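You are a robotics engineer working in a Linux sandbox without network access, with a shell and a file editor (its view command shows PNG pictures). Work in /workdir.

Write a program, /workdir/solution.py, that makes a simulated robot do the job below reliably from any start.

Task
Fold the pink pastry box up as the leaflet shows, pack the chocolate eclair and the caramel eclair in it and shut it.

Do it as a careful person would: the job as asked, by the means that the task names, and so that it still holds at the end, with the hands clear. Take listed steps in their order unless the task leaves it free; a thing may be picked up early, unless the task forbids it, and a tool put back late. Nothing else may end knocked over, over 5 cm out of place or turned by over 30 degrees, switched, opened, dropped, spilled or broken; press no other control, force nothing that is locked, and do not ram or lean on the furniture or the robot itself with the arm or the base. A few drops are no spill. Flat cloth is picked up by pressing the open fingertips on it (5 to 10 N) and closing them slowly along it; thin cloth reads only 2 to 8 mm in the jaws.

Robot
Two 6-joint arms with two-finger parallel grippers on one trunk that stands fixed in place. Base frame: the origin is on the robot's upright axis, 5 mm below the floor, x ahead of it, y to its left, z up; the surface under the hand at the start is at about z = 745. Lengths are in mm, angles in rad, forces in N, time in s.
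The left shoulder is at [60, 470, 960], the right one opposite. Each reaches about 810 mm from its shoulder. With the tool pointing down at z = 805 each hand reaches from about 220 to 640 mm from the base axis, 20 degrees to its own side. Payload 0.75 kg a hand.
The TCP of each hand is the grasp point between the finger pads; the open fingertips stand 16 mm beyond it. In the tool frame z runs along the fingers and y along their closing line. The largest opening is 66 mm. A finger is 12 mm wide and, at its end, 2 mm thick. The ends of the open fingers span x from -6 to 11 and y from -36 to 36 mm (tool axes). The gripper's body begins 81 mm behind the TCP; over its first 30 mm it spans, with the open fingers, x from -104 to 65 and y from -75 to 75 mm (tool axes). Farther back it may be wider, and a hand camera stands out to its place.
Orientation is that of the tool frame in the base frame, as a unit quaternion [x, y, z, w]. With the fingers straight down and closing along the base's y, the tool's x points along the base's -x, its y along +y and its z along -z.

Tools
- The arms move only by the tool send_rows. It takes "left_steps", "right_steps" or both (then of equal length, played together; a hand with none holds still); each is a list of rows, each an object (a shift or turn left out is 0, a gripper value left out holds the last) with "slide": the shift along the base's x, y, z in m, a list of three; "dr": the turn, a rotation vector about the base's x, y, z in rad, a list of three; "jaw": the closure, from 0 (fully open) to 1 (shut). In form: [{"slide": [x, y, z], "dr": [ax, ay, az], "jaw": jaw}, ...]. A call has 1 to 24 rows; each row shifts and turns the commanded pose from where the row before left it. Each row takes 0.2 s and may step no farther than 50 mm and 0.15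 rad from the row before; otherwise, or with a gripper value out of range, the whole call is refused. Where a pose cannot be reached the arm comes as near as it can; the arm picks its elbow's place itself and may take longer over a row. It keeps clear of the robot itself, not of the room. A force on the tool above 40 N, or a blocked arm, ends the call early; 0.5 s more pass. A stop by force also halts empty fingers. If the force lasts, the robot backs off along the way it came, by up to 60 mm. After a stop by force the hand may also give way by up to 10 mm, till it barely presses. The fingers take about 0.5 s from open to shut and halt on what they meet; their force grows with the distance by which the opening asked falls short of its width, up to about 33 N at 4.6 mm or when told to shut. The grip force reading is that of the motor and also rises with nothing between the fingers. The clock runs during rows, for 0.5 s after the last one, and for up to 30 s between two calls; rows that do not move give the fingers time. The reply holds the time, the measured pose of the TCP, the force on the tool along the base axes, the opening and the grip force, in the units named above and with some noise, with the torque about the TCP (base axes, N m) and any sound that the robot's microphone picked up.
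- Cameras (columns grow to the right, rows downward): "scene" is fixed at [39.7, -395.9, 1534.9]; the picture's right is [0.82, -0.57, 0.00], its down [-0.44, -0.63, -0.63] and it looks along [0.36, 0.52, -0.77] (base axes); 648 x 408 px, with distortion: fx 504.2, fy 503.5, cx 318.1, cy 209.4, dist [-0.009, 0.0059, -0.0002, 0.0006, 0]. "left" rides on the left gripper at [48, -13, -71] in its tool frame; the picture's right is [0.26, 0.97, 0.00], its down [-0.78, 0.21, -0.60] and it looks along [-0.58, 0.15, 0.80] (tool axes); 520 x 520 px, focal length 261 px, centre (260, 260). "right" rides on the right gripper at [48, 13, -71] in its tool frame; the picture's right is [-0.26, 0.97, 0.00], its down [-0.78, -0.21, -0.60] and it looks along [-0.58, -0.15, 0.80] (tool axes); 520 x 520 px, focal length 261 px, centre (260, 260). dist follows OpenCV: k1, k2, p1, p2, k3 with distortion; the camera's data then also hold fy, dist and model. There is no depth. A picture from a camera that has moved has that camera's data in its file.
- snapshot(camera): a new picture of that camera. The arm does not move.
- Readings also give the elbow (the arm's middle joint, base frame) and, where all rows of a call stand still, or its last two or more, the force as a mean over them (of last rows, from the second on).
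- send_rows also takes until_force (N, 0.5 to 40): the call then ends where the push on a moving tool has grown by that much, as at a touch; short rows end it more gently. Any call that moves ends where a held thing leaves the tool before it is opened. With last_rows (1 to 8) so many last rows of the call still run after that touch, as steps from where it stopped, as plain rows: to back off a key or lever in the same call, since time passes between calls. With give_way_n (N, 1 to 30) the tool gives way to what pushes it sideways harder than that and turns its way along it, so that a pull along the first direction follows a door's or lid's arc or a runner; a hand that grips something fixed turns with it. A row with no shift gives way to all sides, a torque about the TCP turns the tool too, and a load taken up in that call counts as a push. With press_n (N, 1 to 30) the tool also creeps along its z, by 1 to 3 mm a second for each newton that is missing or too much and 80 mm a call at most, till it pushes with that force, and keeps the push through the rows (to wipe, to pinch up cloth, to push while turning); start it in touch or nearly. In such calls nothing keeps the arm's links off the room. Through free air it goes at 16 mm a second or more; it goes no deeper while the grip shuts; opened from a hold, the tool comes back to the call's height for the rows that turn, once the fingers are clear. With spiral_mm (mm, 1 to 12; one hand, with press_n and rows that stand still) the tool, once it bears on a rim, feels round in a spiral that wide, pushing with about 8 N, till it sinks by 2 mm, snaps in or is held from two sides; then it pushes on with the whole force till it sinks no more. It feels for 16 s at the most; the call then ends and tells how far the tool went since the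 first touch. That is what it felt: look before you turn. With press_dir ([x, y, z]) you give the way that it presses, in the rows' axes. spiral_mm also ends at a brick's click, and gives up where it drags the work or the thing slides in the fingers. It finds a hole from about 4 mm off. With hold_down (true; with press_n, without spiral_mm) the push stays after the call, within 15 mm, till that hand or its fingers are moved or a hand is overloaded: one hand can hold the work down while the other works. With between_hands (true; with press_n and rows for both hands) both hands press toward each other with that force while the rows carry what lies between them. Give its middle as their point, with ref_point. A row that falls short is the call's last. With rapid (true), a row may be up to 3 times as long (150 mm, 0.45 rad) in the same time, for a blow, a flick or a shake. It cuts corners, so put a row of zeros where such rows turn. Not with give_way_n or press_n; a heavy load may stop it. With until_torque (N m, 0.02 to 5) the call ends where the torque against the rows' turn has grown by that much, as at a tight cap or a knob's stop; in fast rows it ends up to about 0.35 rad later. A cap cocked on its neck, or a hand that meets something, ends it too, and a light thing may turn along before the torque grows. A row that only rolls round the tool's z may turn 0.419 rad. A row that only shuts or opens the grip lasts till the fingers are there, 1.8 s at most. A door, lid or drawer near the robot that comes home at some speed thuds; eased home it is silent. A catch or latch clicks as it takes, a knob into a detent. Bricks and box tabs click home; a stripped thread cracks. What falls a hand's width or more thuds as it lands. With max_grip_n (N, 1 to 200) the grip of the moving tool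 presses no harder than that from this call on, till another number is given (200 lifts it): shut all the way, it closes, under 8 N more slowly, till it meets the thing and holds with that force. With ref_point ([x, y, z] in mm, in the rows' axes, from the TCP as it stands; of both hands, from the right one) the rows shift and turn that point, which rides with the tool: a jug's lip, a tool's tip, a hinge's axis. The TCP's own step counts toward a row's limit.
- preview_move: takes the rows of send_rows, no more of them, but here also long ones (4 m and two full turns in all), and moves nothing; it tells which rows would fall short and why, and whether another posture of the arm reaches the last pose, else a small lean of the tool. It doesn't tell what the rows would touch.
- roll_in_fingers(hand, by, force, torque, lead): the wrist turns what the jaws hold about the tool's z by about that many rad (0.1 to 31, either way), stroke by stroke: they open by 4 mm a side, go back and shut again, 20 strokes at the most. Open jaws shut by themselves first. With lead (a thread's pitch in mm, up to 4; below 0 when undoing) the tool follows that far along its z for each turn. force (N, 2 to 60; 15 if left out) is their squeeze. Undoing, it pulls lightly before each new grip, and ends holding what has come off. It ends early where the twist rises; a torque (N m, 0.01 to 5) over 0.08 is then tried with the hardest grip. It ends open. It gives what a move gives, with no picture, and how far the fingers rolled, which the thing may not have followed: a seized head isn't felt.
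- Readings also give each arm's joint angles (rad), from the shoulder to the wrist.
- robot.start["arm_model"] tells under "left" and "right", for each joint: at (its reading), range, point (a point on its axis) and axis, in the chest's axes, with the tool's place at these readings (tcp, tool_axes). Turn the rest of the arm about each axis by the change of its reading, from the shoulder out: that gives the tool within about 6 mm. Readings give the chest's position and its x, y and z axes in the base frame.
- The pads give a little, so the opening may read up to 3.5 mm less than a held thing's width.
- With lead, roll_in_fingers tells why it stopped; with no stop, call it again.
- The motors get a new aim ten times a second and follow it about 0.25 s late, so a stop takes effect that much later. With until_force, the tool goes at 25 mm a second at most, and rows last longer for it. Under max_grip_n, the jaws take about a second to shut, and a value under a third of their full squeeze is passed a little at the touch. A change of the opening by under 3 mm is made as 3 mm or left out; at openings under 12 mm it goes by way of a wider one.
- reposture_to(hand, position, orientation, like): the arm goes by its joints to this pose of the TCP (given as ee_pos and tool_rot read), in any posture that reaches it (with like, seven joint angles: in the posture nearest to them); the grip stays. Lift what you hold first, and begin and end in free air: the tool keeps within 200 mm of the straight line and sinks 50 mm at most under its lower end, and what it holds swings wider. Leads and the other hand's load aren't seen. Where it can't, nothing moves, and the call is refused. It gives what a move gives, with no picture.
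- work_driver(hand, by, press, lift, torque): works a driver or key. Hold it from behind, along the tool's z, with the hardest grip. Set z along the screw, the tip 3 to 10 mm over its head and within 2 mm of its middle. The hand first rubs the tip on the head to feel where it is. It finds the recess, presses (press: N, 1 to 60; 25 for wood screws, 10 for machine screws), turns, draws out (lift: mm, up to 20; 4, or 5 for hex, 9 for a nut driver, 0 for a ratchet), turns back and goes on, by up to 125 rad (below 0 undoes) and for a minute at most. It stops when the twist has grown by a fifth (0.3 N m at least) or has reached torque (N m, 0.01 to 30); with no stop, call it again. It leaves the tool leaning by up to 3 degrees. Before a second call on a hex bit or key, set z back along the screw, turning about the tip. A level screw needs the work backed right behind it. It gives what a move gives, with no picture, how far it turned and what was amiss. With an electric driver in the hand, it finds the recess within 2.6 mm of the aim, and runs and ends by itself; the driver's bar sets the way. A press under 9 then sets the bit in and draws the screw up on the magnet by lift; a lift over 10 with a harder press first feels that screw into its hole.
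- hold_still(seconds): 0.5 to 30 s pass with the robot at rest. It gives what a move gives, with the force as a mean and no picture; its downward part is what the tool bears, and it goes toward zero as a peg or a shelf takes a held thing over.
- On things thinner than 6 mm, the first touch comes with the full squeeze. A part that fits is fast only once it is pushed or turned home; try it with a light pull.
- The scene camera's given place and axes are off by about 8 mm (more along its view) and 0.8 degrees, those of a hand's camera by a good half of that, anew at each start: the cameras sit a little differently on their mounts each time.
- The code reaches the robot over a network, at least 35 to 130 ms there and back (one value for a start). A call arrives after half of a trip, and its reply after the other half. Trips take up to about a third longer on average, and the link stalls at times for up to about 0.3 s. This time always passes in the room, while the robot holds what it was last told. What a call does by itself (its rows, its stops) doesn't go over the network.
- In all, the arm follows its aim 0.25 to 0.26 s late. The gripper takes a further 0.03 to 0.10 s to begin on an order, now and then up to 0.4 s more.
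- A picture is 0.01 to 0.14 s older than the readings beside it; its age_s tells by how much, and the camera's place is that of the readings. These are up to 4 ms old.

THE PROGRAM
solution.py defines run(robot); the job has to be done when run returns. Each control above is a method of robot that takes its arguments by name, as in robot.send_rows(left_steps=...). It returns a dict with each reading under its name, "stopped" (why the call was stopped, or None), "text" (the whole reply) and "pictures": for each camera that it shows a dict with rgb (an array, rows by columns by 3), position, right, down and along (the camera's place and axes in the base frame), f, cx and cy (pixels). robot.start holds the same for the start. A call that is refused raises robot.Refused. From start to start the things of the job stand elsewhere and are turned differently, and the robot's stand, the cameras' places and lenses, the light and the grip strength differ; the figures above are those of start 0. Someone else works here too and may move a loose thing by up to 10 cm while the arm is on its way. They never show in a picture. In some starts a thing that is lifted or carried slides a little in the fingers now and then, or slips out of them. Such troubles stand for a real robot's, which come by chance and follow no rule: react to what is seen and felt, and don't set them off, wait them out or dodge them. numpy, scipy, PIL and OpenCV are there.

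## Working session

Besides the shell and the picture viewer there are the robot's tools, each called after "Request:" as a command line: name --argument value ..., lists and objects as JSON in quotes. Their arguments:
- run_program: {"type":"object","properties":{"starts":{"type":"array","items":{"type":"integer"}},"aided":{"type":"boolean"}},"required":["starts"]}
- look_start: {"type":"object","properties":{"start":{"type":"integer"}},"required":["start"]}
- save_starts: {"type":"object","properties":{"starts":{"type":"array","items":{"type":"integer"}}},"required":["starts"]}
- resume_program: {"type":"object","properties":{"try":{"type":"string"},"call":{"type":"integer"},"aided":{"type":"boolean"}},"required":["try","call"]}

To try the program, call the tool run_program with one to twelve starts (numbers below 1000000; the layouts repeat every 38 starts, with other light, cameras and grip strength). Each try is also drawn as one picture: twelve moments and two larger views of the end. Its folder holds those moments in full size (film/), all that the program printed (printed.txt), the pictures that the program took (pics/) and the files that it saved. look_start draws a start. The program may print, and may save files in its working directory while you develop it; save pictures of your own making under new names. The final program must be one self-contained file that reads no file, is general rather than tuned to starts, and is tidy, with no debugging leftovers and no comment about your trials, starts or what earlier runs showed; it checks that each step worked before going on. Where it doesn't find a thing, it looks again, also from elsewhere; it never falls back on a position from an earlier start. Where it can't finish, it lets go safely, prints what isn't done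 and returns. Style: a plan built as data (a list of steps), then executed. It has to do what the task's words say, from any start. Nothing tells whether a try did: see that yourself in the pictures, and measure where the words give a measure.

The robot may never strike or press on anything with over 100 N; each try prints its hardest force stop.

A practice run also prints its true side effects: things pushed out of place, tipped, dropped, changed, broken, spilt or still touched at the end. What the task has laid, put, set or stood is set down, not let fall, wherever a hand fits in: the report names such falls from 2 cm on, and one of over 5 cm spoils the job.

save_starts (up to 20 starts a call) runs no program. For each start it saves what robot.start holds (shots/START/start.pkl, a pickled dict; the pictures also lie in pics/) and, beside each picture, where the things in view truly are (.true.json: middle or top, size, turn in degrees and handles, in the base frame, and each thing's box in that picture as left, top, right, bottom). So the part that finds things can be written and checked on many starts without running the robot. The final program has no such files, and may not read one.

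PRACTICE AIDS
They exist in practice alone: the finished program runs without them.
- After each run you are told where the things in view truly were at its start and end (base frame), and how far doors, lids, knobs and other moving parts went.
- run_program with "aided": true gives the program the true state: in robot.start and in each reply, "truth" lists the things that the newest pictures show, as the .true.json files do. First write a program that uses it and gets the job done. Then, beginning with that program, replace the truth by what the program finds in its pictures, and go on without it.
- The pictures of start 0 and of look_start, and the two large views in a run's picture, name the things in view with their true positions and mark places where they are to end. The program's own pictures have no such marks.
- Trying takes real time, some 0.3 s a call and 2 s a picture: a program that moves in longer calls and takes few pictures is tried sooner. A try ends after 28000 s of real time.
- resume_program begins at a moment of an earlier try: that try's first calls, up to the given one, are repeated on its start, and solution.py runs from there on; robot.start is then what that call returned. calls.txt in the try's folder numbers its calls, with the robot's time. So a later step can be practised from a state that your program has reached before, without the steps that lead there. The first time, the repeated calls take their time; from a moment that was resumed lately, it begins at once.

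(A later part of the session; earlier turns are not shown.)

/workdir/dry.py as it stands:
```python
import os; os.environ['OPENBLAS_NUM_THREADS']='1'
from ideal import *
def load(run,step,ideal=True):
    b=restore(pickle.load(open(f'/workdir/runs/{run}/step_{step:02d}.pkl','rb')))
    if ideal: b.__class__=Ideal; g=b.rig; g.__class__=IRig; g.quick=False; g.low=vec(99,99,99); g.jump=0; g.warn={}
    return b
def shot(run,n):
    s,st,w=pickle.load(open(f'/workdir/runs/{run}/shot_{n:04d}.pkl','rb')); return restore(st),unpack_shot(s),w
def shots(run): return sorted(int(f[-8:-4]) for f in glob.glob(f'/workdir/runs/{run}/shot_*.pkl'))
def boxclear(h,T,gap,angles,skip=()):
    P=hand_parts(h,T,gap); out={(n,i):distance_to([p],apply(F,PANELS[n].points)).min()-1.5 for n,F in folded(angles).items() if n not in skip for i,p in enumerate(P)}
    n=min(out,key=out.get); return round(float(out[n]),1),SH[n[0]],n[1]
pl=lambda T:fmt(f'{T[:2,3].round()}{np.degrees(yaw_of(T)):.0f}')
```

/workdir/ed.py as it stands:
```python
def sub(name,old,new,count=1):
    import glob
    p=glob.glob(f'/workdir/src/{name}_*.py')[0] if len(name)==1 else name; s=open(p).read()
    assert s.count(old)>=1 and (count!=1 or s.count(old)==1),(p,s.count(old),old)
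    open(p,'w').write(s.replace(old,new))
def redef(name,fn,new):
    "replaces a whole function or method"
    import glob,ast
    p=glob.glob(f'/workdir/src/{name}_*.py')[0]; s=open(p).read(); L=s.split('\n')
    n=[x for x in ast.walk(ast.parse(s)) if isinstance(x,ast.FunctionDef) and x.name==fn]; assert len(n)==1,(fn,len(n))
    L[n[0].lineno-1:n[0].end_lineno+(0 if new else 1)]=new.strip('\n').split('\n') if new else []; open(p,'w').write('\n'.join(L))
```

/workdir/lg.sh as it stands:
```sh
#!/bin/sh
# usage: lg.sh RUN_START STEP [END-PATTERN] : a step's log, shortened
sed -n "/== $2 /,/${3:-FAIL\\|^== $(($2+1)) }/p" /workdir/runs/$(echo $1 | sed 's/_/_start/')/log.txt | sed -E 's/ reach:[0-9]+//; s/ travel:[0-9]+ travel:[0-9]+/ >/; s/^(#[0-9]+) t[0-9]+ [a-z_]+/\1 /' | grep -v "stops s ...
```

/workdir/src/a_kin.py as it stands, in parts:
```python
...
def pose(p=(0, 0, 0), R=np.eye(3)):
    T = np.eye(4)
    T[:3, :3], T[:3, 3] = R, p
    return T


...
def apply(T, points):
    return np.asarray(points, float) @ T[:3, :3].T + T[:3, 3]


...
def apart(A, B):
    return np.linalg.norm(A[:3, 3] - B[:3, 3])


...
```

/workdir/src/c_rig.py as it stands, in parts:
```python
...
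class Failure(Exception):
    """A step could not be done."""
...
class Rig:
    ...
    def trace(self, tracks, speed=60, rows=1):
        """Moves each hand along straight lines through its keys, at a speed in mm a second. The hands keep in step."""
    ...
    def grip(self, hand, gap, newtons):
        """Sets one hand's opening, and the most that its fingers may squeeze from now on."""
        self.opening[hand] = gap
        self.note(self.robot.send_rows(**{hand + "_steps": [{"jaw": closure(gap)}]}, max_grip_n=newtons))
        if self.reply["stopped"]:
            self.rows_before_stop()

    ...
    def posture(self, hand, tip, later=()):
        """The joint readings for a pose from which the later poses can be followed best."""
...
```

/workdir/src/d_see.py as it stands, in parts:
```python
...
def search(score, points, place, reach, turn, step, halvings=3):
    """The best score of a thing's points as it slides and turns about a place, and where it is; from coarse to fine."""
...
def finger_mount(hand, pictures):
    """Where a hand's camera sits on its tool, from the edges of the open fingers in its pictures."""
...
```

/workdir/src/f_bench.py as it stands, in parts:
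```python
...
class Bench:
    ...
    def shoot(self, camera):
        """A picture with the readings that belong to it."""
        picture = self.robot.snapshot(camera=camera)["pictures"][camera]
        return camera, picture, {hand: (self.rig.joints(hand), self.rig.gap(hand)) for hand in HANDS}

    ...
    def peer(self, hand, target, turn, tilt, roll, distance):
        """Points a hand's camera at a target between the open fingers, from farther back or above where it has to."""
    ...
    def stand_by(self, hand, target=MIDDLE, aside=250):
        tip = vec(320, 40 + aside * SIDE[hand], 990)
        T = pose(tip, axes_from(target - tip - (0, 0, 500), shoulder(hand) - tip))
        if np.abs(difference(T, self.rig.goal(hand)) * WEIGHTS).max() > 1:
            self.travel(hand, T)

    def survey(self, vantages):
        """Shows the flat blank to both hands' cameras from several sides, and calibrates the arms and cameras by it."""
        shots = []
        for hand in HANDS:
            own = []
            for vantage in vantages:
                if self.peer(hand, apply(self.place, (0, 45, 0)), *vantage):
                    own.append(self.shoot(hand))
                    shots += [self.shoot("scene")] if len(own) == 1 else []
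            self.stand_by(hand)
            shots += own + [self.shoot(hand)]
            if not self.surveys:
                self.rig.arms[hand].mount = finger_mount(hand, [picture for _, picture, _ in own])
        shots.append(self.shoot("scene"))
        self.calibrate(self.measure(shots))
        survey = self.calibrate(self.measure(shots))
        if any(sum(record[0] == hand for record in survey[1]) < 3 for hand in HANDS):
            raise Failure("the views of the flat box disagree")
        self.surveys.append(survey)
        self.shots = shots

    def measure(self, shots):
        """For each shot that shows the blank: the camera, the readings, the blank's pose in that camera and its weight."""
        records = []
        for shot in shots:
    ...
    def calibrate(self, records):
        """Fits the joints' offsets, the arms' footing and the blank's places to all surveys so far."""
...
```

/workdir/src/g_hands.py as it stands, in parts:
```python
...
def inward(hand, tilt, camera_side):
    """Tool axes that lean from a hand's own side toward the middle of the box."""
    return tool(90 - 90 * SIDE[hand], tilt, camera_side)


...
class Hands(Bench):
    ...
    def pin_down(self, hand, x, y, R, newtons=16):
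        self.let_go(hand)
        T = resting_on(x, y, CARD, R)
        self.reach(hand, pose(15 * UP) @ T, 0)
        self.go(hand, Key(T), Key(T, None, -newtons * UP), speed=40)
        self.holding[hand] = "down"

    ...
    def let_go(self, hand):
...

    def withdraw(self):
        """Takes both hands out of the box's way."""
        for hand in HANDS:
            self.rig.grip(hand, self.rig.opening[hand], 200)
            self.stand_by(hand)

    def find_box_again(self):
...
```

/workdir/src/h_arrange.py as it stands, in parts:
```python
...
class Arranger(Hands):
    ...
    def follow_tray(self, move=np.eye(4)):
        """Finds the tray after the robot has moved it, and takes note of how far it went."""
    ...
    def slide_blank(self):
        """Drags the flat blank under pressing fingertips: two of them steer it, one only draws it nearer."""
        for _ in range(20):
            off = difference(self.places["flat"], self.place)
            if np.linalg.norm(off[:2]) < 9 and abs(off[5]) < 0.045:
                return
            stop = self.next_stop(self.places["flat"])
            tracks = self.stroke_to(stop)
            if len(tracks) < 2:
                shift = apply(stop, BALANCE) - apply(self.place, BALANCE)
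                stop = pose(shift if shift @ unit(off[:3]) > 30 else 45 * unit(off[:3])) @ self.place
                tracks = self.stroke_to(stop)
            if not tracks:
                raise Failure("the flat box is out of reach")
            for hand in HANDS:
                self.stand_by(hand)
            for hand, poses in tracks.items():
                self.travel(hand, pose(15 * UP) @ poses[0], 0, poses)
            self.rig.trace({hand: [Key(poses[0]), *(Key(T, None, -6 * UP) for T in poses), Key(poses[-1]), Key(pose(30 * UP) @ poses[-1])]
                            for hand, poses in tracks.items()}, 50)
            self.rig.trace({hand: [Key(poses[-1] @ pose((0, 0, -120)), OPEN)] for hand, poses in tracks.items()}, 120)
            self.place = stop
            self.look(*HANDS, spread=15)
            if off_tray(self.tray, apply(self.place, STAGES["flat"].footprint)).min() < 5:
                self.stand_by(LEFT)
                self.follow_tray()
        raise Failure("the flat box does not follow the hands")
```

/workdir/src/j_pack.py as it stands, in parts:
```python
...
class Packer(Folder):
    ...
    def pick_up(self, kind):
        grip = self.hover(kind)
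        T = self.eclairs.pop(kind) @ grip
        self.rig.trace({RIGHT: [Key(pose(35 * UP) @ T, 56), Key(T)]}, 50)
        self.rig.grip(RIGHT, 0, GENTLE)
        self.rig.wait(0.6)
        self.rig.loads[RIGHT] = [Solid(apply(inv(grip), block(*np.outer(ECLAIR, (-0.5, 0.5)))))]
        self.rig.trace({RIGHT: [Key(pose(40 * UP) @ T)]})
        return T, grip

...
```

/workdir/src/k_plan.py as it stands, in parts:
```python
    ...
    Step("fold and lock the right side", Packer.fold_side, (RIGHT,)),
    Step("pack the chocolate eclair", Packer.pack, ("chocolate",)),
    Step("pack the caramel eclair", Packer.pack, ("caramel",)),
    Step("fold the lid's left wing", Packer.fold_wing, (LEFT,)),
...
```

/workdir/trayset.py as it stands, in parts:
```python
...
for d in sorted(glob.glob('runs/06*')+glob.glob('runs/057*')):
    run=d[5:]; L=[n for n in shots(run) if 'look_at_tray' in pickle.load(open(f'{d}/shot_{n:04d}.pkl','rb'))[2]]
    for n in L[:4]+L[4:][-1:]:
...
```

```bash
cd /workdir; for d in runs/066_start*; do echo "# $d $(grep -cE 'BAD' $d/out.txt) BAD; $(grep -E 'FAIL|DONE' $d/out.txt | cut -c1-150 | tr '\n' ' ')"; done; grep -hE "^#" runs/066_start*/out.txt | sed -E 's/^#[0-9]+ //; s/row [0-9]+//; s/[0-9.]+ (mm|N)/X/g' | cut -c1-170 | sort | uniq -c | sort -rn | head -20
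```

```text
# runs/066_start152 0 BAD; DONE t978 F=89 lo=90 B=91 lfe=89 lt=87 lbe=89 ro=90 rfe=89 rbe=89 li=92 rt=83 lid=92 ri=96 lw=103 rw=101 flap=88 
# runs/066_start153 0 BAD; DONE t1068 B=91 F=89 lo=90 lbe=89 ro=90 rbe=89 lfe=89 lt=86 lid=92 rfe=89 rt=89 lw=103 flap=88 li=93 rw=99 ri=91 
# runs/066_start154 0 BAD; DONE t1230 lbe=89 lw=103 li=88 lo=90 B=91 lt=92 lid=92 lfe=89 flap=88 rw=101 rbe=89 F=89 ro=90 rt=87 ri=92 rfe=89 
# runs/066_start155 0 BAD; DONE t1014 lid=92 B=91 lw=103 lbe=89 flap=88 rw=101 ri=91 rbe=89 rt=88 lo=90 rfe=89 ro=90 lt=86 li=94 F=89 lfe=89 
# runs/066_start159 0 BAD; DONE t936 B=91 lbe=89 lo=90 lt=85 F=89 lid=92 lw=103 lfe=89 rbe=89 li=94 ro=90 rw=101 ri=94 rt=85 rfe=89 flap=88 
# runs/066_start171 0 BAD; DONE t1063 ri=98 rt=82 lo=90 lt=85 li=94 lbe=89 lfe=89 rbe=89 ro=90 B=91 rw=101 lw=103 F=89 lid=92 rfe=89 flap=88 
# runs/066_start178 0 BAD; FAIL Failure('the left hand cannot reach [273 242 852]') ['slide_blank:200', 'trace:168'] DONE t952 rfe=89 F=89 ro=90 rt=86 ri=94 rbe=89 lfe=89 B=91 lo=90 lt=83 lbe=89 li=96 lw=103 lid=92 flap=88 rw=101 
# runs/066_start182 0 BAD; DONE t1068 ri=88 rt=91 ro=90 B=91 lw=103 lid=92 lbe=89 rfe=89 rbe=89 flap=88 lo=90 rw=101 lt=84 li=96 F=89 lfe=89 
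# runs/066_start185 0 BAD; DONE t1058 B=91 lbe=89 lid=91 rw=101 lw=103 lo=90 rbe=89 ri=94 lt=86 rt=85 flap=88 li=94 F=89 lfe=89 ro=90 rfe=89 
# runs/066_start186 0 BAD; DONE t1007 lfe=89 lo=90 F=89 lt=92 rw=101 li=88 lbe=89 B=91 flap=88 rfe=89 ro=90 rbe=89 lid=92 ri=94 rt=86 lw=103 
# runs/066_start187 1 BAD; DONE t1029 lbe=89 B=91 lo=90 lt=84 li=95 lw=103 lfe=89 F=89 lid=92 rbe=89 ro=90 rw=101 ri=99 rt=80 rfe=89 flap=88 
# runs/066_start188 0 BAD; DONE t958 F=89 B=91 lo=90 lfe=89 lbe=89 lt=91 ro=90 rfe=89 rbe=89 ri=90 li=88 rt=90 rw=102 lid=92 lw=103 flap=88 
     18 fold_side:284 tuck_side:258 push_tab:241 heard : click
     12 raise_front:126 stopped : stopped in  (left hand): the held thing left the tool; the commanded pose is now the measured one
      6 fold_side:284 tuck_side:258 push_tab:242 heard : click
      1 survey:107 peer:74 travel:62 travel:256 right hand out of reach, approached as far as the arm can :  (row 10: the arm can't take that pose from this posture; short by X a
```

View /workdir/runs/066_start187/film.png

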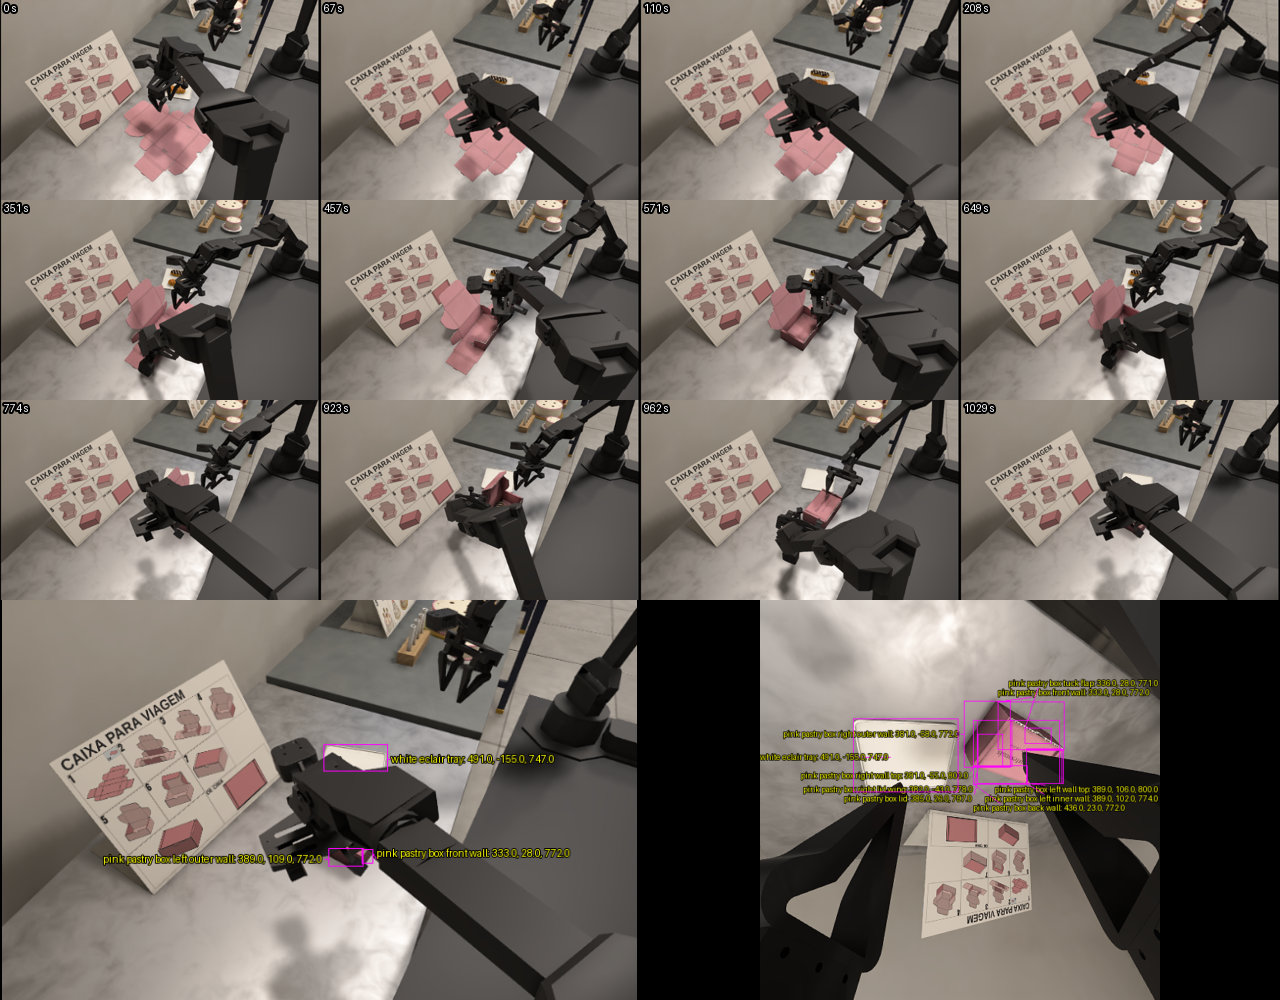

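```bash
cd /workdir && cat > t3.py <<'EOF'
from dry import *
import re
for d in sorted(glob.glob('runs/06[3456]_start*')):
    run=d[5:]; o=[]; last={}
    for f in sorted(glob.glob(d+'/step_*.pkl')):
        st=pickle.load(open(f,'rb')); T=st[4]; i=int(f[-6:-4])
        if i>15: break
        if all(k in T for k in('chocolate eclair','caramel eclair')):
            v=np.linalg.norm(np.subtract(T['chocolate eclair']['centre'],T['caramel eclair']['centre']))
            if abs(v-76)>4: o.append((i,round(v)))
    for l in open(d+'/out.txt'):
        m=re.search(r'moved\[(-?\d+) (-?\d+)\](-?\d+)',l)
        if m and (np.hypot(int(m[1]),int(m[2]))>(40 if 'slide_blank' in l else 18)): o.append(l.split()[1].split(':')[0]+m[0])
    if o: pr(run,*o)
EOF
python t3.py; ls runs/066_start152 | grep -v -E "shot_|glance_|step_"; cat runs/066_start152/printed.txt | head
```

```text
063_start77 recovermoved[3 19]-2
063_start78 slide_blankmoved[49 9]36
063_start91 slide_blankmoved[-1 42]15
064_start132 swing_lidmoved[-1 25]2
066_start154 slide_blankmoved[45 4]18 slide_blankmoved[51 6]19
066_start171 (4, 47) (5, 47) (6, 47) (7, 47) (8, 47) (9, 47) (10, 47) (11, 47) (12, 47) (13, 47) (14, 47) (15, 47)
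066_start178 recovermoved[37 -19]5
calls.txt
film
film.png
log.txt
out.txt
pics
printed.txt
solution.py
```

```bash
cd /workdir && python - <<'EOF'
from dry import *
run='066_start171'; last=None
for n in shots(run):
    s,st,w=pickle.load(open(f'runs/{run}/shot_{n:04d}.pkl','rb')); T=st[4]
    v=[(T[k]['centre'][:2],T[k]['yaw']) for k in('chocolate eclair','caramel eclair','white eclair tray') if k in T]
    if v!=last: pr(n,w[:50],v); last=v
EOF
sed -n '/== 4/,/== 5/p' runs/066_start178/log.txt | cut -c1-200 | head -20; cat src/c_rig.py
```

```text
5 find_blank:88 <genexpr>:88 view:51 [([493.0, 30.0], -41.0), ([445.0, -29.0], -37.0), ([469.0, 0.0], -129.0)]
63 make_room:110 move_tray:105 slide_tray:88 follow_t [([534.0, -149.0], -40.0), ([504.0, -185.0], -37.0), ([510.0, -180.0], -129.0)]
389 pack:120 carry_over:103 view:51 [([348.0, 0.0], 90.0), ([503.0, -187.0], -37.0), ([510.0, -180.0], -129.0)]
399 pack:121 lies_in_box:23 look:184 view:51 [([375.0, 1.0], 89.0), ([503.0, -187.0], -37.0), ([510.0, -180.0], -129.0)]
413 pack:120 carry_over:103 view:51 [([375.0, 1.0], 89.0), ([336.0, 1.0], 89.0), ([510.0, -180.0], -129.0)]
414 pack:120 carry_over:103 view:51 [([375.0, 1.0], 89.0), ([336.0, 2.0], 89.0), ([510.0, -180.0], -129.0)]
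423 pack:121 lies_in_box:23 look:184 view:51 [([376.0, 1.0], 90.0), ([334.0, 1.0], 89.0), ([510.0, -180.0], -129.0)]
436 fold_wing:321 present_lid:317 look:190 view:51 [([380.0, 1.0], 90.0), ([338.0, 1.0], 89.0), ([510.0, -180.0], -129.0)]
461 fold_wing:321 present_lid:317 look:190 view:51 [([382.0, -4.0], 92.0), ([339.0, -5.0], 90.0), ([510.0, -180.0], -129.0)]
472 fold_wing:323 twist:307 look:190 view:51 [([382.0, -5.0], 92.0), ([339.0, -6.0], 91.0), ([510.0, -180.0], -129.0)]
487 fold_flap:329 present_lid:317 look:190 view:51 [([415.0, 20.0], 86.0), ([366.0, 22.0], 85.0), ([510.0, -180.0], -129.0)]
499 fold_flap:330 twist:307 look:190 view:51 [([417.0, 22.0], 86.0), ([368.0, 24.0], 85.0), ([510.0, -180.0], -129.0)]
508 swing_lid:376 hand_over_lid:355 view:51 [([421.0, 19.0], 85.0), ([370.0, 21.0], 85.0), ([510.0, -180.0], -129.0)]
523 swing_lid:392 look:184 view:51 [([418.0, 18.0], 85.0), ([367.0, 19.0], 85.0), ([510.0, -180.0], -129.0)]
566 return_tray:116 move_tray:105 slide_tray:88 follow [([418.0, 18.0], 85.0), ([367.0, 19.0], 85.0), ([468.0, -2.0], -129.0)]
== 4 slide the flat box between the arms call 57 t95 at [366 98]-87
#58 t98 slide_blank:195 stand_by:99 travel:62 travel:256 | l[-194 -37 246] e[-0.7 -0.5 -1] F[3 6 2] g66.0
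#59 t101 slide_blank:195 stand_by:99 travel:62 travel:256 | r[306 -60 245] e[0.3 -0.1 -2.1] F[4 -5 -2] g66.0
#60 t104 slide_blank:197 travel:62 travel:256 | l[-150 0 21] e[0.4 0.2 0.8] F[0 0 2] g0.0
#61 t108 slide_blank:197 travel:62 travel:256 | r[151 -1 20] e[1.2 -0.9 -0.6] F[5 -4 3] g0.0
#62 t111 slide_blank:198 | l[-107 -43 34] e[-0.5 -0.8 -1.7] F[4 2 -5] g0.0 r[192 -9 34] e[0.4 0.9 -1.5] F[-4 4 -5] g0.0 box[352 60 -82 0] d[37 -16]
FAIL Failure('the left hand cannot reach [273 242 852]') ['slide_blank:200', 'trace:168']
#63 t112 recover:48 release:174 |
#64 t115 recover:48 release:175 | l[-122 -59 97] e[0.4 -0.8 -1.9] F[-1 1 -6] g0.0
#65 t115 recover:48 release:174 |
#66 t117 recover:48 release:175 | r[209 -24 98] e[0.1 0.5 -1.6] F[-5 5 -3] g0.0
look#69 recover:48 1s sh0.92 n373 moved[37 -19]5 err[-1 -4]0
#70 t119 recover:48 withdraw:181 |
#71 t122 recover:48 withdraw:182 stand_by:99 travel:62 travel:256 | l[-231 4 246] e[0.8 0.5 -1.3] F[2 -0 -3] g66.0
#72 t123 recover:48 withdraw:181 |
#73 t125 recover:48 withdraw:182 stand_by:99 travel:62 travel:256 | r[264 -64 246] e[0.4 1.6 -0.6] F[-1 -0 -4] g65.8
look#76 recover:48 find_box_again:186 0s sh0.97 n510 moved[0 -0]0 err[-0 -4]0
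recovery None
== 5 calibrate the arms there call 77 t125 at [348 60]-82


# ---------------------------------------------------------------- motion

LEVERS = vec(500, 500, 450, 200, 220, 120)
WEIGHTS = vec(1, 1, 1, 100, 100, 100)
GIVE = 0.3
DETOURS = vec((0, 0, 50), (0, 0, 120), (0, 70, 20), (-40, 70, 90), (-40, 150, 60), (0, 120, 200))


class Failure(Exception):
    """A step could not be done."""


Key = namedtuple("Key", "T gap force", defaults=(None, (0, 0, 0)))
Key.__doc__ = "A fingertip pose, the opening there (None: as before) and the force that the hand exerts."


def closure(gap):
    return float(np.clip(1 - gap / OPEN, 0, 1))


def row_number(text):
    found = re.search(r"rows? (\d+)", str(text))
    return max(1, int(found.group(1))) if found else 1


def shortest_route(spans, passable):
    """The nodes along the shortest way from node 0 to node 1, or None."""
    routes, reached = [(0, 0, [0])], set()
    while routes:
        _, length, route = heapq.heappop(routes)
        if route[-1] in reached or len(route) > 1 and not passable(*route[-2:]):
            continue
        if route[-1] == 1:
            return route
        reached.add(route[-1])
        for i in set(range(len(spans))) - reached:
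            heapq.heappush(routes, (length + spans[route[-1], i] + spans[i, 1], length + spans[route[-1], i], route + [i]))
    return None


class Rig:
    """Moves the fingertips of both hands along true poses, making up for the joints' friction."""

    def __init__(self, robot):
        self.robot = robot
        self.reply = robot.start
        self.arms = {hand: Arm(hand) for hand in HANDS}
        self.aim, self.command, self.adrift = {}, {}, set()
        self.drag = {hand: np.zeros(6) for hand in HANDS}
        self.force = {hand: np.zeros(3) for hand in HANDS}
        self.opening = {hand: OPEN for hand in HANDS}
        self.loads = {hand: [] for hand in HANDS}
        self.sounds = []
        self.lose_track()

    def note(self, reply):
        self.reply = reply
        self.sounds += [str(value) for key, value in reply.items() if "sound" in key or "heard" in key]

    def joints(self, hand):
        listed = np.delete(self.reply[hand + "_joint angles"], 2)
        read = pose(self.reply[hand + "_ee_pos"], Rotation.from_quat(self.reply[hand + "_tool_rot"]).as_matrix())
        points, axes = joint_lines(hand, listed)
        J = np.hstack([np.cross(axes, read[:3, 3] - points), axes]).T * WEIGHTS[:, None]
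        miss = difference(read, forward(hand, listed)) * WEIGHTS
        return listed + np.linalg.solve(J.T @ J + 900 * np.eye(6), J.T @ miss)

    def tip(self, hand):
        return self.arms[hand].tip(self.joints(hand))

    def goal(self, hand):
        return self.arms[hand].tip(self.aim[hand])

    def gap(self, hand):
        return self.reply[hand + "_finger_gap"]

    def anchor(self, hand, q, T):
        """Gives the arm an absolute command, so that the rows that follow start from a known pose."""
        self.note(self.robot.reposture_to(hand=hand, position=T[:3, 3].tolist(), like=np.insert(q, 2, 0).tolist(),
                                          orientation=Rotation.from_matrix(T[:3, :3]).as_quat().tolist()))
        self.aim[hand], self.command[hand] = q, T
        self.adrift.discard(hand)

    def at_rest(self, hand):
        """The joint readings, and the command that keeps the arm there."""
        q = self.joints(hand)
        return q, forward(hand, q - 0.75 * SAG * weight_torques(hand, q))

    def lose_track(self, hands=HANDS):
        for hand in hands:
            self.aim[hand], self.command[hand] = self.at_rest(hand)
            self.adrift.add(hand)

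    def row(self, hand, q, gap, force):
        J = jacobian(hand, q) * WEIGHTS[:, None]
        loaded = q + SOFTNESS * (force @ J[:3]) / 1000
        change = q - self.aim[hand] + np.linalg.solve(J.T @ J + 25 * np.eye(6), GIVE * (force - self.force[hand]) @ J[:3])
        if self.force[hand][2] == force[2] < -5 and np.abs(q - self.aim[hand]).max() < 1e-4:
            change[1] = 0
        self.drag[hand], self.force[hand] = np.clip(self.drag[hand] + change / 0.001, -1, 1), force
        weight = weight_torques(hand, q)
        T = forward(hand, loaded + (FRICTION + LOAD_FRICTION * np.abs(weight)) * self.drag[hand] - SAG * weight)
        step = difference(T, self.command[hand])
        step /= max(1, np.linalg.norm(step[:3]) / 49, np.linalg.norm(step[3:]) / 0.148)
        old = self.command[hand]
        self.aim[hand], self.command[hand] = q, pose(old[:3, 3] + step[:3], rot(step[3:]) @ old[:3, :3])
        self.opening[hand] = gap
        return {"slide": (step[:3] / 1000).tolist(), "dr": step[3:].tolist(), "jaw": closure(gap)}

    def play(self, paths):
        """Plays one (joints, opening, force) a row for each hand; a hand without a path holds still."""
        moving, count = list(paths), max(len(path) for path in paths.values())
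        paths = {hand: paths.get(hand) or [(self.aim[hand], self.opening[hand], self.force[hand])] * count for hand in HANDS}
        done = 0
        while done < count:
            rows = {hand: [(self.row(hand, *state), self.aim[hand], self.command[hand]) for state in path[done:done + 24]]
                    for hand, path in paths.items()}
            self.note(self.robot.send_rows(**{hand + "_steps": [row[0] for row in rows[hand]] for hand in HANDS}))
            short = [row_number(value) for key, value in self.reply.items() if "out of reach" in key]
            if self.reply["stopped"]:
                done += self.rows_before_stop()
            elif short:
                self.lose_track(moving)
                for hand in moving:
                    self.catch_up(hand, *rows[hand][min(short) - 1][1:])
                done += min(short)
            else:
                done += 24

    def catch_up(self, hand, q, T):
        """A row through a straight wrist can fall short; the arm then gets there by its joints, unless it is nearly there and can't."""
        try:
            self.anchor(hand, q, T)
        except self.robot.Refused:
            if apart(self.tip(hand), self.arms[hand].tip(q)) > 12:
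                raise

    def rows_before_stop(self):
        """Card that slips out of the jaws doesn't end a move; any other stop does."""
        why = self.reply["stopped"]
        self.lose_track()
        if "left the tool" not in why:
            raise Failure(why)
        return row_number(why)

    def trace(self, tracks, speed=60, rows=1):
        """Moves each hand along straight lines through its keys, at a speed in mm a second. The hands keep in step."""
        tracks = {hand: [Key(self.goal(hand), self.opening[hand], self.force[hand]), *keys] for hand, keys in tracks.items()}
        turn, lengths = min(0.12, 0.04 + speed / 1000), []
        for keys in tracks.values():
            lengths.append([0])
            for i, (T, gap, force) in enumerate(keys[1:]):
                last, step = keys[i], difference(T, keys[i].T)
                keys[i + 1] = Key(T, last.gap if gap is None else gap, vec(*force))
                lengths[-1].append(max(np.linalg.norm(step[:3]) / (0.2 * speed), np.linalg.norm(step[3:]) / turn,
                                       abs(keys[i + 1].gap - last.gap) / 9, np.linalg.norm(force - last.force) / 5, 1e-3))
        marks = np.cumsum(np.max(lengths, 0))
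        moments = np.interp(np.linspace(0, marks[-1], max(rows, int(np.ceil(marks[-1]))) + 1)[1:], marks, range(len(marks)))
        paths = {hand: [(self.aim[hand],)] for hand in tracks}
        for moment in moments:
            states, i = {}, min(int(moment), len(marks) - 2)
            for hand, keys in tracks.items():
                a, b, t, last = keys[i], keys[i + 1], moment - i, paths[hand][-1][0]
                q, miss = self.arms[hand].follow(blend(a.T, b.T, t), last)
                if np.linalg.norm(miss[:3]) > 2 or np.linalg.norm(miss[3:]) > 0.3:
                    raise Failure(f"the {hand} hand cannot reach {b.T[:3, 3].round()}")
                states[hand] = last, q, a.gap + (b.gap - a.gap) * t, a.force + (b.force - a.force) * t
            pieces = 1 + int(max(np.abs(q - last).max() for last, q, _, _ in states.values()) / 0.25)
            for hand, (last, q, gap, force) in states.items():
                paths[hand] += [(between, gap, force) for between in np.linspace(last, q, pieces + 1)[1:]]
        self.play({hand: path[1:] for hand, path in paths.items()})

    def swing(self, hand, postures, gap):
        """Moves an arm by its joints through the given joint vectors. The jaws narrow before that, or widen after it."""
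        narrow = min(gap, self.opening[hand])
        path = [self.aim[hand]] * (1 + round((self.opening[hand] - narrow) / 30))
        for q in postures:
            poses = [forward(hand, p) for p in np.linspace(path[-1], q, 13)]
            steps = np.array([difference(b, a) for a, b in zip(poses, poses[1:])]) * 12
            count = max(1, np.linalg.norm(steps[:, :3], axis=1).max() / 30, np.linalg.norm(steps[:, 3:], axis=1).max() / 0.135,
                        np.abs(q - path[-1]).max() / 0.2)
            path += [*np.linspace(path[-1], q, int(np.ceil(count)) + 1)[1:], q]
        rows = [(q, narrow) for q in path[1:-1]] + [(path[-1], gap)] * (1 + int((gap - narrow) / 40))
        self.play({hand: [(*row, np.zeros(3)) for row in rows]})

    def wait(self, seconds):
        self.play({LEFT: [(self.aim[LEFT], self.opening[LEFT], self.force[LEFT])] * round(seconds / 0.2)})

    def grip(self, hand, gap, newtons):
        """Sets one hand's opening, and the most that its fingers may squeeze from now on."""
        self.opening[hand] = gap
        self.note(self.robot.send_rows(**{hand + "_steps": [{"jaw": closure(gap)}]}, max_grip_n=newtons))
        if self.reply["stopped"]:
            self.rows_before_stop()

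    def lag(self, hand):
        return apart(self.tip(hand), self.goal(hand))

    def posture(self, hand, tip, later=()):
        """The joint readings for a pose from which the later poses can be followed best."""
        arm = self.arms[hand]

        def strain(q):
            cost = 0.05 * (q[3]**2 + 0.5 * q[5]**2 + np.abs(q - self.aim[hand]).max())
            for a, b in zip([tip, *later], later):
                steps = 1 + int(np.abs(difference(b, a) * WEIGHTS).max() / 20)
                for t in np.linspace(0, 1, steps + 1)[1:]:
                    last, (q, miss) = q, arm.follow(blend(a, b, t), q)
                    cost += ((q - last)**2).sum() + np.linalg.norm(miss * WEIGHTS) / 10
            return cost

        ends = arm.postures(tip)
        if not ends:
            raise Failure(f"the {hand} hand cannot reach {tip[:3, 3].round()}")
        return min(ends, key=strain)

    def clearance(self, hand, q, gap, obstacles, table):
        """How far a hand, its load and its forearm stay from obstacle points, from the table and from the robot's stand."""
        T = self.arms[hand].tip(q)
        parts = hand_parts(hand, T, gap) + [(solid, T) for solid in self.loads[hand]]
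        own = points_of(parts)
        elbow, wrist, _ = links(hand, q)
        along = np.clip((obstacles - elbow) @ (wrist - elbow) / FOREARM**2, 0, 1)
        forearm = np.linalg.norm(obstacles - elbow - along[:, None] * (wrist - elbow), axis=1).min() - 35
        as_read = apply(forward(hand, q) @ TIP @ inv(T), own)
        stand = min(STAND.distance(own).min(), STAND.distance(as_read).min() + 10)
        return min(distance_to(parts, obstacles).min(), forearm, stand, own[:, 2].min() - table)

    def travel(self, hand, end, gap, obstacles, table):
        """Takes an arm to a posture by the shortest clear way through a few raised or withdrawn ones."""
        if hand in self.adrift:
            self.anchor(hand, *self.at_rest(hand))
        arm, start = self.arms[hand], self.aim[hand]
        narrow = min(gap, self.opening[hand])
        tight = [(arm.tip(q), self.clearance(hand, q, narrow, obstacles, table)) for q in (start, end)]

        def free(a, b, slack):
            for q in np.linspace(a, b, 3 + int(np.abs((b - a) * LEVERS).max() / 10))[1:]:
                away = [(room, apart(arm.tip(q), T)) for T, room in tight]
                needed = min(15, *(max(room - 1.5 + 0.1 * d, min(6, room - 3 + 0.4 * d)) for room, d in away))
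                if self.clearance(hand, q, narrow, obstacles, table) < needed - slack:
                    return False
            return True

        nodes = [start, end]
        for q in np.linspace(start, end, 3):
            T = arm.tip(q)
            for shift in [-50 * T[:3, 2], *(DETOURS * (1, SIDE[hand], 1))]:
                nodes.append(np.clip(arm.follow(pose(shift) @ T, q)[0], JOINT_LOW + 0.04, JOINT_HIGH - 0.04))
        spans = np.linalg.norm((np.array(nodes)[:, None] - nodes) * LEVERS, axis=2) + 30
        for slack in (0, 5, 11):
            route = shortest_route(spans, lambda i, j: free(nodes[i], nodes[j], slack))
            if route:
                return self.swing(hand, [nodes[i] for i in route[1:]], gap)
        raise Failure(f"the {hand} hand finds no clear way to {arm.tip(end)[:3, 3].round()}")
```

```bash
cd /workdir && ./lg.sh 066_171 3 | cut -c1-200; python - <<'EOF'
from dry import *
run='066_start171'
b,s,w=shot(run,63)
ims=[shot(run,n)[1][1]['rgb'] for n in shots(run) if 52<n<66]; print([n for n in shots(run) if 52<n<66])
cv2.imwrite('v/a.png',np.hstack(ims)[...,::-1])
import re
for l in open(f'runs/{run}/log.txt'):
    if 'slide_tray' in l and (m:=re.search(r'\| r\[(.*?)\]',l)): pr(l[:4],apply(b.place,vec(*map(float,m[1].split()))).round())
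EOF
```

```text
== 3 make room between the arms call 54 t89 at [335 292]-112
#55 :109 look_at_tray:198 peer:74 > | r[310 174 204] e[-0.1 -0.4 -0.1] F[10 -3 -2] g66.1
#57 :110 move_tray:105 slide_tray:83 > | r[305 211 51] e[-0.1 0.9 0.6] F[-1 1 3] g26.1
#58 :110 move_tray:105 slide_tray:84 | r[307 210 4] e[1.8 -0.2 -1.2] F[-1 -1 -2] g3.2
#59 :110 move_tray:105 slide_tray:85 check_grip:81 |
#60 :110 move_tray:105 slide_tray:86 | r[459 313 4] e[1.2 -0.4 -0.9] F[-6 3 -0] g3.2
#61 :110 move_tray:105 slide_tray:87 | r[460 315 49] e[1.7 1.3 -1.4] F[-1 -1 -4] g19.7
#62 :110 move_tray:105 slide_tray:88 follow_tray:94 look_at_tray:198 peer:74 > | r[443 257 205] e[-0.4 1 0.2] F[-0 0 -4] g65.5
== 4 slide the flat box between the arms call 64 t113 at [335 292]-112
[53, 56, 63]
#57 [419 -69 787]
#58 [417 -71 740]
#60 [457 -250 740]
#61 [458 -252 785]
#62 [410 -214 941]
#560 [238 -179 783]
#561 [236 -180 740]
#563 [254 4 740]
#564 [255 6 782]
#565 [224 22 938]
```

View /workdir/v/a.png

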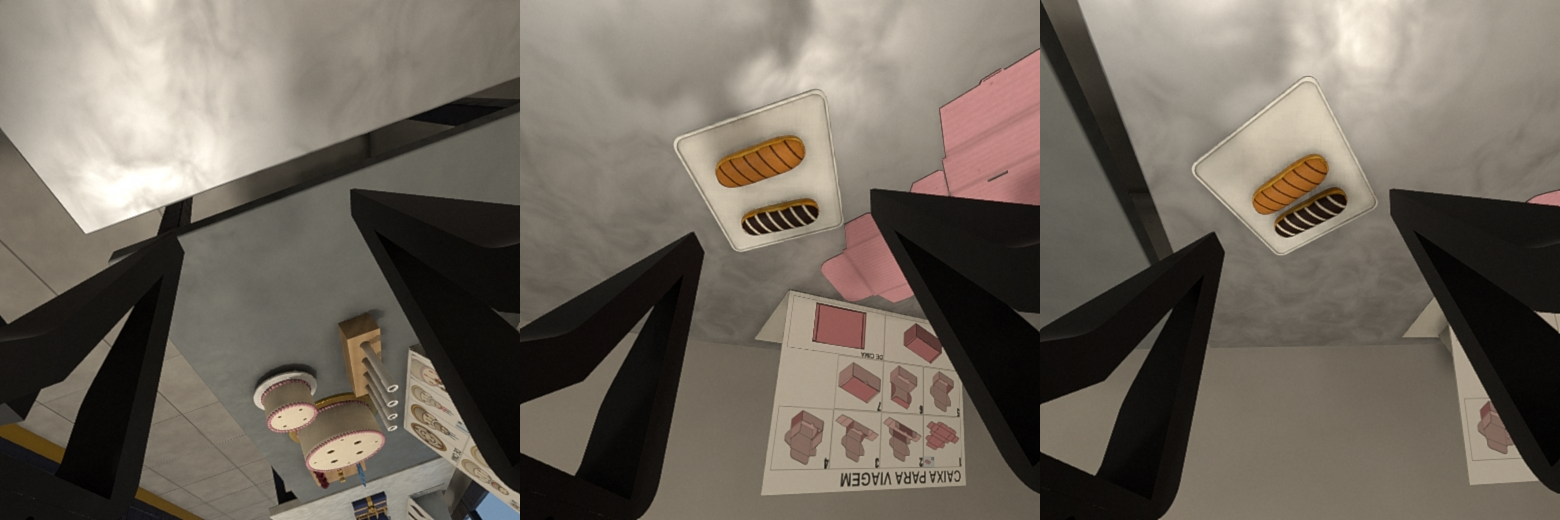

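```bash
cd /workdir && cat > t3.py <<'EOF'
from dry import *
for d in sorted(glob.glob('runs/06[3456]_start*')):
    run=d[5:]; o=[]
    if not os.path.exists(d+'/step_15.json'): continue
    a=json.load(open(d+'/step_15.json'))[0]; e=json.load(open(d+'/step_17.json'))[0] if os.path.exists(d+'/step_17.json') else 9999
    last=pickle.load(open(d+'/step_15.pkl','rb'))[4]; nh=0
    for n in shots(run):
        if a<n<e:
            s,st,w=pickle.load(open(f'{d}/shot_{n:04d}.pkl','rb')); T=st[4]
            if 'hover' in w and 'bring' not in w:
                nh+=1
                for k in ('chocolate eclair','caramel eclair','white eclair tray'):
                    m=np.subtract(T[k]['centre'],last[k]['centre'])
                    if np.linalg.norm(m)>5: o.append((n,k[:4],m.round(),T[k]['yaw']-last[k]['yaw']))
            last=T
    if o or nh!=2: pr(run,nh,*o)
EOF
python t3.py | sed 's/array//g'
cat > t4.py <<'EOF'
from dry import *
import copy
run='066_start'+sys.argv[1]
S=[shot(run,n) for n in shots(run) if n<50]; S=[s for s in S if s[2].startswith('survey')]
b=load(run,2,False); b.surveys=[]; place=b.place; recs=b.measure([s[1] for s in S]); b.calibrate(recs); place=b.place
Q={h:b.rig.posture(h,place@pose((0,0,10),inward(h,35,FRONTWARD))) for h in HANDS}; ref={h:b.rig.arms[h].tip(Q[h]) for h in HANDS}
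print(''.join(r[0][0] for r in recs))
for mv in ((20,0),(0,30),(-45,20)):
    o=[]
    for k in range(1,len(recs),2):
        r2=[(c,r,M@pose((*mv,0)) if i>=k else M,w) for i,(c,r,M,w) in enumerate(recs)]; b.place=place
        p,ok=b.calibrate(r2); n=[sum(r[0]==h for r in ok) for h in HANDS]
        e=[(b.rig.arms[h].tip(Q[h])-ref[h])[:3,3] for h in HANDS]
        o.append(f'{k}:{n} {np.linalg.norm(e[0]-e[1]):.1f}')
    pr(mv,*o)
EOF
python t4.py 188
```

```text
063_start103 5
065_start132 5
065_start139 12
065_start149 1
lsllllllrrrrrrr
(20, 0) 1:[6, 7] 0.1 3:[5, 7] 0.4 5:[4, 7] 19.2 7:[6, 7] 19.7 9:[7, 6] 19.8 11:[7, 4] 19.4 13:[7, 5] 0.3
(0, 30) 1:[6, 7] 0.2 3:[5, 7] 0.6 5:[2, 7] 28.3 7:[6, 7] 29.9 9:[7, 6] 29.9 11:[7, 3] 28.9 13:[7, 5] 0.1
(-45, 20) 1:[6, 7] 0.2 3:[5, 7] 0.4 5:[2, 7] 46.5 7:[6, 7] 48.5 9:[7, 6] 48.9 11:[7, 1] 44.4 13:[7, 5] 0.7
```

```bash
cd /workdir && cat > t3.py <<'EOF'
from dry import *
ims=[]
for run in sys.argv[1:]:
    run=run.replace('_','_start'); d='runs/'+run
    a=json.load(open(d+'/step_15.json'))[0]; e=json.load(open(d+'/step_17.json'))[0]
    for n in shots(run):
        if a<n<e:
            b,s,w=shot(run,n); T=THINGS
            if ('hover' in w or 'lies_in' in w) and 'look' not in w:
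                pr(run,n,w[9:70],{k[:4]:pl(v) for k,v in b.eclairs.items()},[(T[k+' eclair']['centre'],T[k+' eclair']['yaw'],T[k+' eclair']['tilt']) for k in KINDS])
EOF
python t3.py 065_139 065_132; for r in runs/066_start*; do python - $r <<'EOF'
import sys
from dry import *
b=load(sys.argv[1][5:],6,False); print([len(s[1]) for s in b.surveys],end=' ')
EOF
done
```

```text
065_start139 351 carry_over:96 pick_up:76 hover:63 view:50 {'choc': '[536 -248]-115', 'cara': '[465 -220]70'} [([536.0, -244.0, 763.0], -114.0, 0), ([465.0, -216.0, 763.0], -110.0, 0)]
065_start139 370 lies_in_box:24 view:50 {'cara': '[465 -220]70'} [([423.0, 88.0, 762.0], -91.0, 0), ([465.0, -216.0, 763.0], -110.0, 0)]
065_start139 388 carry_over:96 pick_up:76 hover:63 view:50 {'cara': '[465 -220]70'} [([378.0, -2.0, 762.0], -89.0, 0), ([465.0, -216.0, 763.0], -110.0, 0)]
065_start139 417 lies_in_box:24 view:50 {} [([378.0, -2.0, 762.0], -88.0, 0), ([390.0, -101.0, 793.0], -93.0, 56)]
065_start139 422 lies_in_box:24 view:50 {} [([378.0, -2.0, 762.0], -88.0, 0), ([390.0, -101.0, 793.0], -93.0, 56)]
065_start139 424 carry_over:96 pick_up:76 hover:56 locate_eclair:214 {} [([378.0, -2.0, 762.0], -88.0, 0), ([390.0, -101.0, 793.0], -93.0, 56)]
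065_start139 425 carry_over:96 pick_up:76 hover:56 locate_eclair:214 {} [([378.0, -2.0, 762.0], -88.0, 0), ([390.0, -101.0, 793.0], -93.0, 56)]
065_start139 427 carry_over:96 pick_up:76 hover:56 locate_eclair:214 {} [([378.0, -2.0, 762.0], -88.0, 0), ([390.0, -101.0, 793.0], -93.0, 56)]
065_start139 428 carry_over:96 pick_up:76 hover:56 locate_eclair:214 {} [([378.0, -2.0, 762.0], -88.0, 0), ([390.0, -101.0, 793.0], -93.0, 56)]
065_start139 430 carry_over:96 pick_up:76 hover:56 locate_eclair:214 {} [([378.0, -2.0, 762.0], -88.0, 0), ([390.0, -101.0, 793.0], -93.0, 56)]
065_start139 431 carry_over:96 pick_up:76 hover:56 locate_eclair:214 {} [([378.0, -2.0, 762.0], -88.0, 0), ([390.0, -101.0, 793.0], -93.0, 56)]
065_start139 433 carry_over:96 pick_up:76 hover:56 locate_eclair:214 {} [([378.0, -2.0, 762.0], -88.0, 0), ([390.0, -101.0, 793.0], -93.0, 56)]
065_start139 434 carry_over:96 pick_up:76 hover:56 locate_eclair:214 {} [([378.0, -2.0, 762.0], -88.0, 0), ([390.0, -101.0, 793.0], -93.0, 56)]
065_start139 451 carry_over:96 pick_up:76 hover:63 view:50 {'cara': '[408 -96]43'} [([395.0, 55.0, 762.0], -90.0, 0), ([408.0, -85.0, 759.0], -101.0, 0)]
065_start139 468 carry_over:96 pick_up:76 hover:63 view:50 {'cara': '[408 -88]-104'} [([415.0, 36.0, 762.0], -90.0, 0), ([410.0, -91.0, 759.0], -104.0, 0)]
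065_start139 487 lies_in_box:24 view:50 {} [([413.0, 35.0, 762.0], -91.0, 0), ([373.0, 42.0, 762.0], -91.0, 0)]
065_start132 375 carry_over:96 pick_up:76 hover:63 view:50 {'choc': '[442 -325]88', 'cara': '[363 -328]94'} [([435.0, -331.0, 749.0], -90.0, 0), ([359.0, -333.0, 748.0], -86.0, 0)]
065_start132 404 lies_in_box:24 view:50 {'cara': '[363 -328]94'} [([398.0, -189.0, 745.0], -113.0, 0), ([359.0, -333.0, 748.0], -86.0, 0)]
065_start132 409 lies_in_box:24 view:50 {'cara': '[363 -328]94'} [([398.0, -189.0, 745.0], -113.0, 0), ([359.0, -333.0, 748.0], -86.0, 0)]
065_start132 411 carry_over:96 pick_up:76 hover:56 locate_eclair:214 {'cara': '[363 -328]94'} [([398.0, -189.0, 745.0], -113.0, 0), ([359.0, -333.0, 748.0], -86.0, 0)]
065_start132 412 carry_over:96 pick_up:76 hover:56 locate_eclair:214 {'cara': '[363 -328]94'} [([398.0, -189.0, 745.0], -113.0, 0), ([359.0, -333.0, 748.0], -86.0, 0)]
065_start132 414 carry_over:96 pick_up:76 hover:63 view:50 {'cara': '[363 -328]94', 'choc': '[399 -187]67'} [([398.0, -189.0, 745.0], -113.0, 0), ([359.0, -333.0, 748.0], -86.0, 0)]
065_start132 433 lies_in_box:24 view:50 {'cara': '[363 -328]94'} [([429.0, 48.0, 748.0], -90.0, 0), ([359.0, -333.0, 748.0], -86.0, 0)]
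065_start132 436 carry_over:96 pick_up:76 hover:63 view:50 {'cara': '[363 -328]94'} [([429.0, 48.0, 748.0], -90.0, 0), ([359.0, -333.0, 748.0], -86.0, 0)]
065_start132 455 lies_in_box:24 view:50 {} [([428.0, 47.0, 748.0], -88.0, 0), ([388.0, 41.0, 747.0], -88.0, 0)]
[14, 14] [13, 14] [14, 13] [13, 14] [14, 13] [14, 13] [14, 14] [14, 14] [14, 14] [13, 14] [14, 14] [13, 14] 
```

```bash
cd /workdir
python - <<'EOF'
from ed import *
redef('f','survey','''
    def survey(self, vantages):
        """Shows the flat blank to both hands' cameras from several sides, and calibrates the arms and cameras by it."""
        shots = []
        for hand in HANDS:
            own = []
            for vantage in vantages:
                if self.peer(hand, apply(self.place, (0, 45, 0)), *vantage):
                    own.append(self.shoot(hand))
                    shots += [self.shoot("scene")] if len(own) == 1 else []
            self.stand_by(hand)
            shots += own + [self.shoot(camera) for camera in HANDS]
            if not self.surveys:
                self.rig.arms[hand].mount = finger_mount(hand, [picture for _, picture, _ in own])
        shots.append(self.shoot("scene"))
        self.calibrate(self.measure(shots))
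        records = self.measure(shots)
        place, agreeing = self.calibrate(records)
        seen, kept = (vec(*(sum(record[0] == hand for record in some) for hand in HANDS)) for some in (records, agreeing))
        if kept.min() < 4 or (seen - kept).sum() > 1:
            raise Failure("the views of the flat box disagree")
        self.surveys.append((place, agreeing))
        self.shots = shots
''')
sub('h','''            for hand in HANDS:
                self.stand_by(hand)
            for hand, poses in tracks.items():''','''            for hand, poses in tracks.items():''')
sub('h','''            self.rig.trace({hand: [Key(poses[-1] @ pose((0, 0, -120)), OPEN)] for hand, poses in tracks.items()}, 120)
            self.place = stop
''','''            self.place = stop
            self.withdraw()
''')
sub('h','''                self.stand_by(LEFT)
                self.follow_tray()
''','''                self.follow_tray()
                self.withdraw()
''')
sub('h','''        for _ in range(20):
            off =''','''        self.withdraw()
        for _ in range(20):
            off =''')
redef('g','withdraw','''
    def withdraw(self):
        """Takes both hands out of the box's way."""
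        for hand in HANDS:
            self.stand_by(hand)
''')
sub('g','''            self.let_go(hand)

    def withdraw''','''            self.let_go(hand)
            self.rig.grip(hand, self.rig.opening[hand], 200)

    def withdraw''')
sub('j','''        self.rig.trace({RIGHT: [Key(pose(35 * UP) @ T, 56), Key(T)]}, 50)
''','''        spacing = min((abs((inv(T) @ other)[1, 3]) for other in self.eclairs.values() if apart(T, other) < 80), default=OPEN)
        self.rig.trace({RIGHT: [Key(pose(35 * UP) @ T, np.clip(spacing, 44, 56)), Key(T)]}, 50)
''')
EOF
cat > t3.py <<'EOF'
from dry import *
for d in sorted(glob.glob('runs/06[56]_start*'))[int(sys.argv[1])::2]:
    run=d[5:]
    if not os.path.exists(d+'/step_06.pkl'): continue
    b=load(run,6,False); n=[len(s[1]) for s in b.surveys]
    if n==[14,14]: continue
    o=[]
    for k,(i,j) in enumerate(((1,2),(5,6))):
        a,e=(json.load(open(f'{d}/step_{x:02d}.json'))[0] for x in (i,j)); b=load(run,j,False)
        S=[shot(run,m)[1] for m in shots(run) if a<m<e]; o.append(sum(r[0] in HANDS for r in b.measure(S)))
    pr(run,'kept',n,'seen',o)
EOF
python t3.py 0 & python t3.py 1; wait
```

```text
065_start135 kept [11, 13] seen [13, 14]
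066_start154 kept [14, 13] seen [14, 14]
066_start159 kept [14, 13] seen [14, 14]
065_start139 kept [14, 13] seen [14, 14]
065_start151 kept [14, 13] seen [14, 13]
066_start153 kept [13, 14] seen [13, 14]
066_start155 kept [13, 14] seen [14, 14]
066_start171 kept [14, 13] seen [14, 14]
066_start186 kept [13, 14] seen [13, 14]
066_start188 kept [13, 14] seen [14, 14]
```

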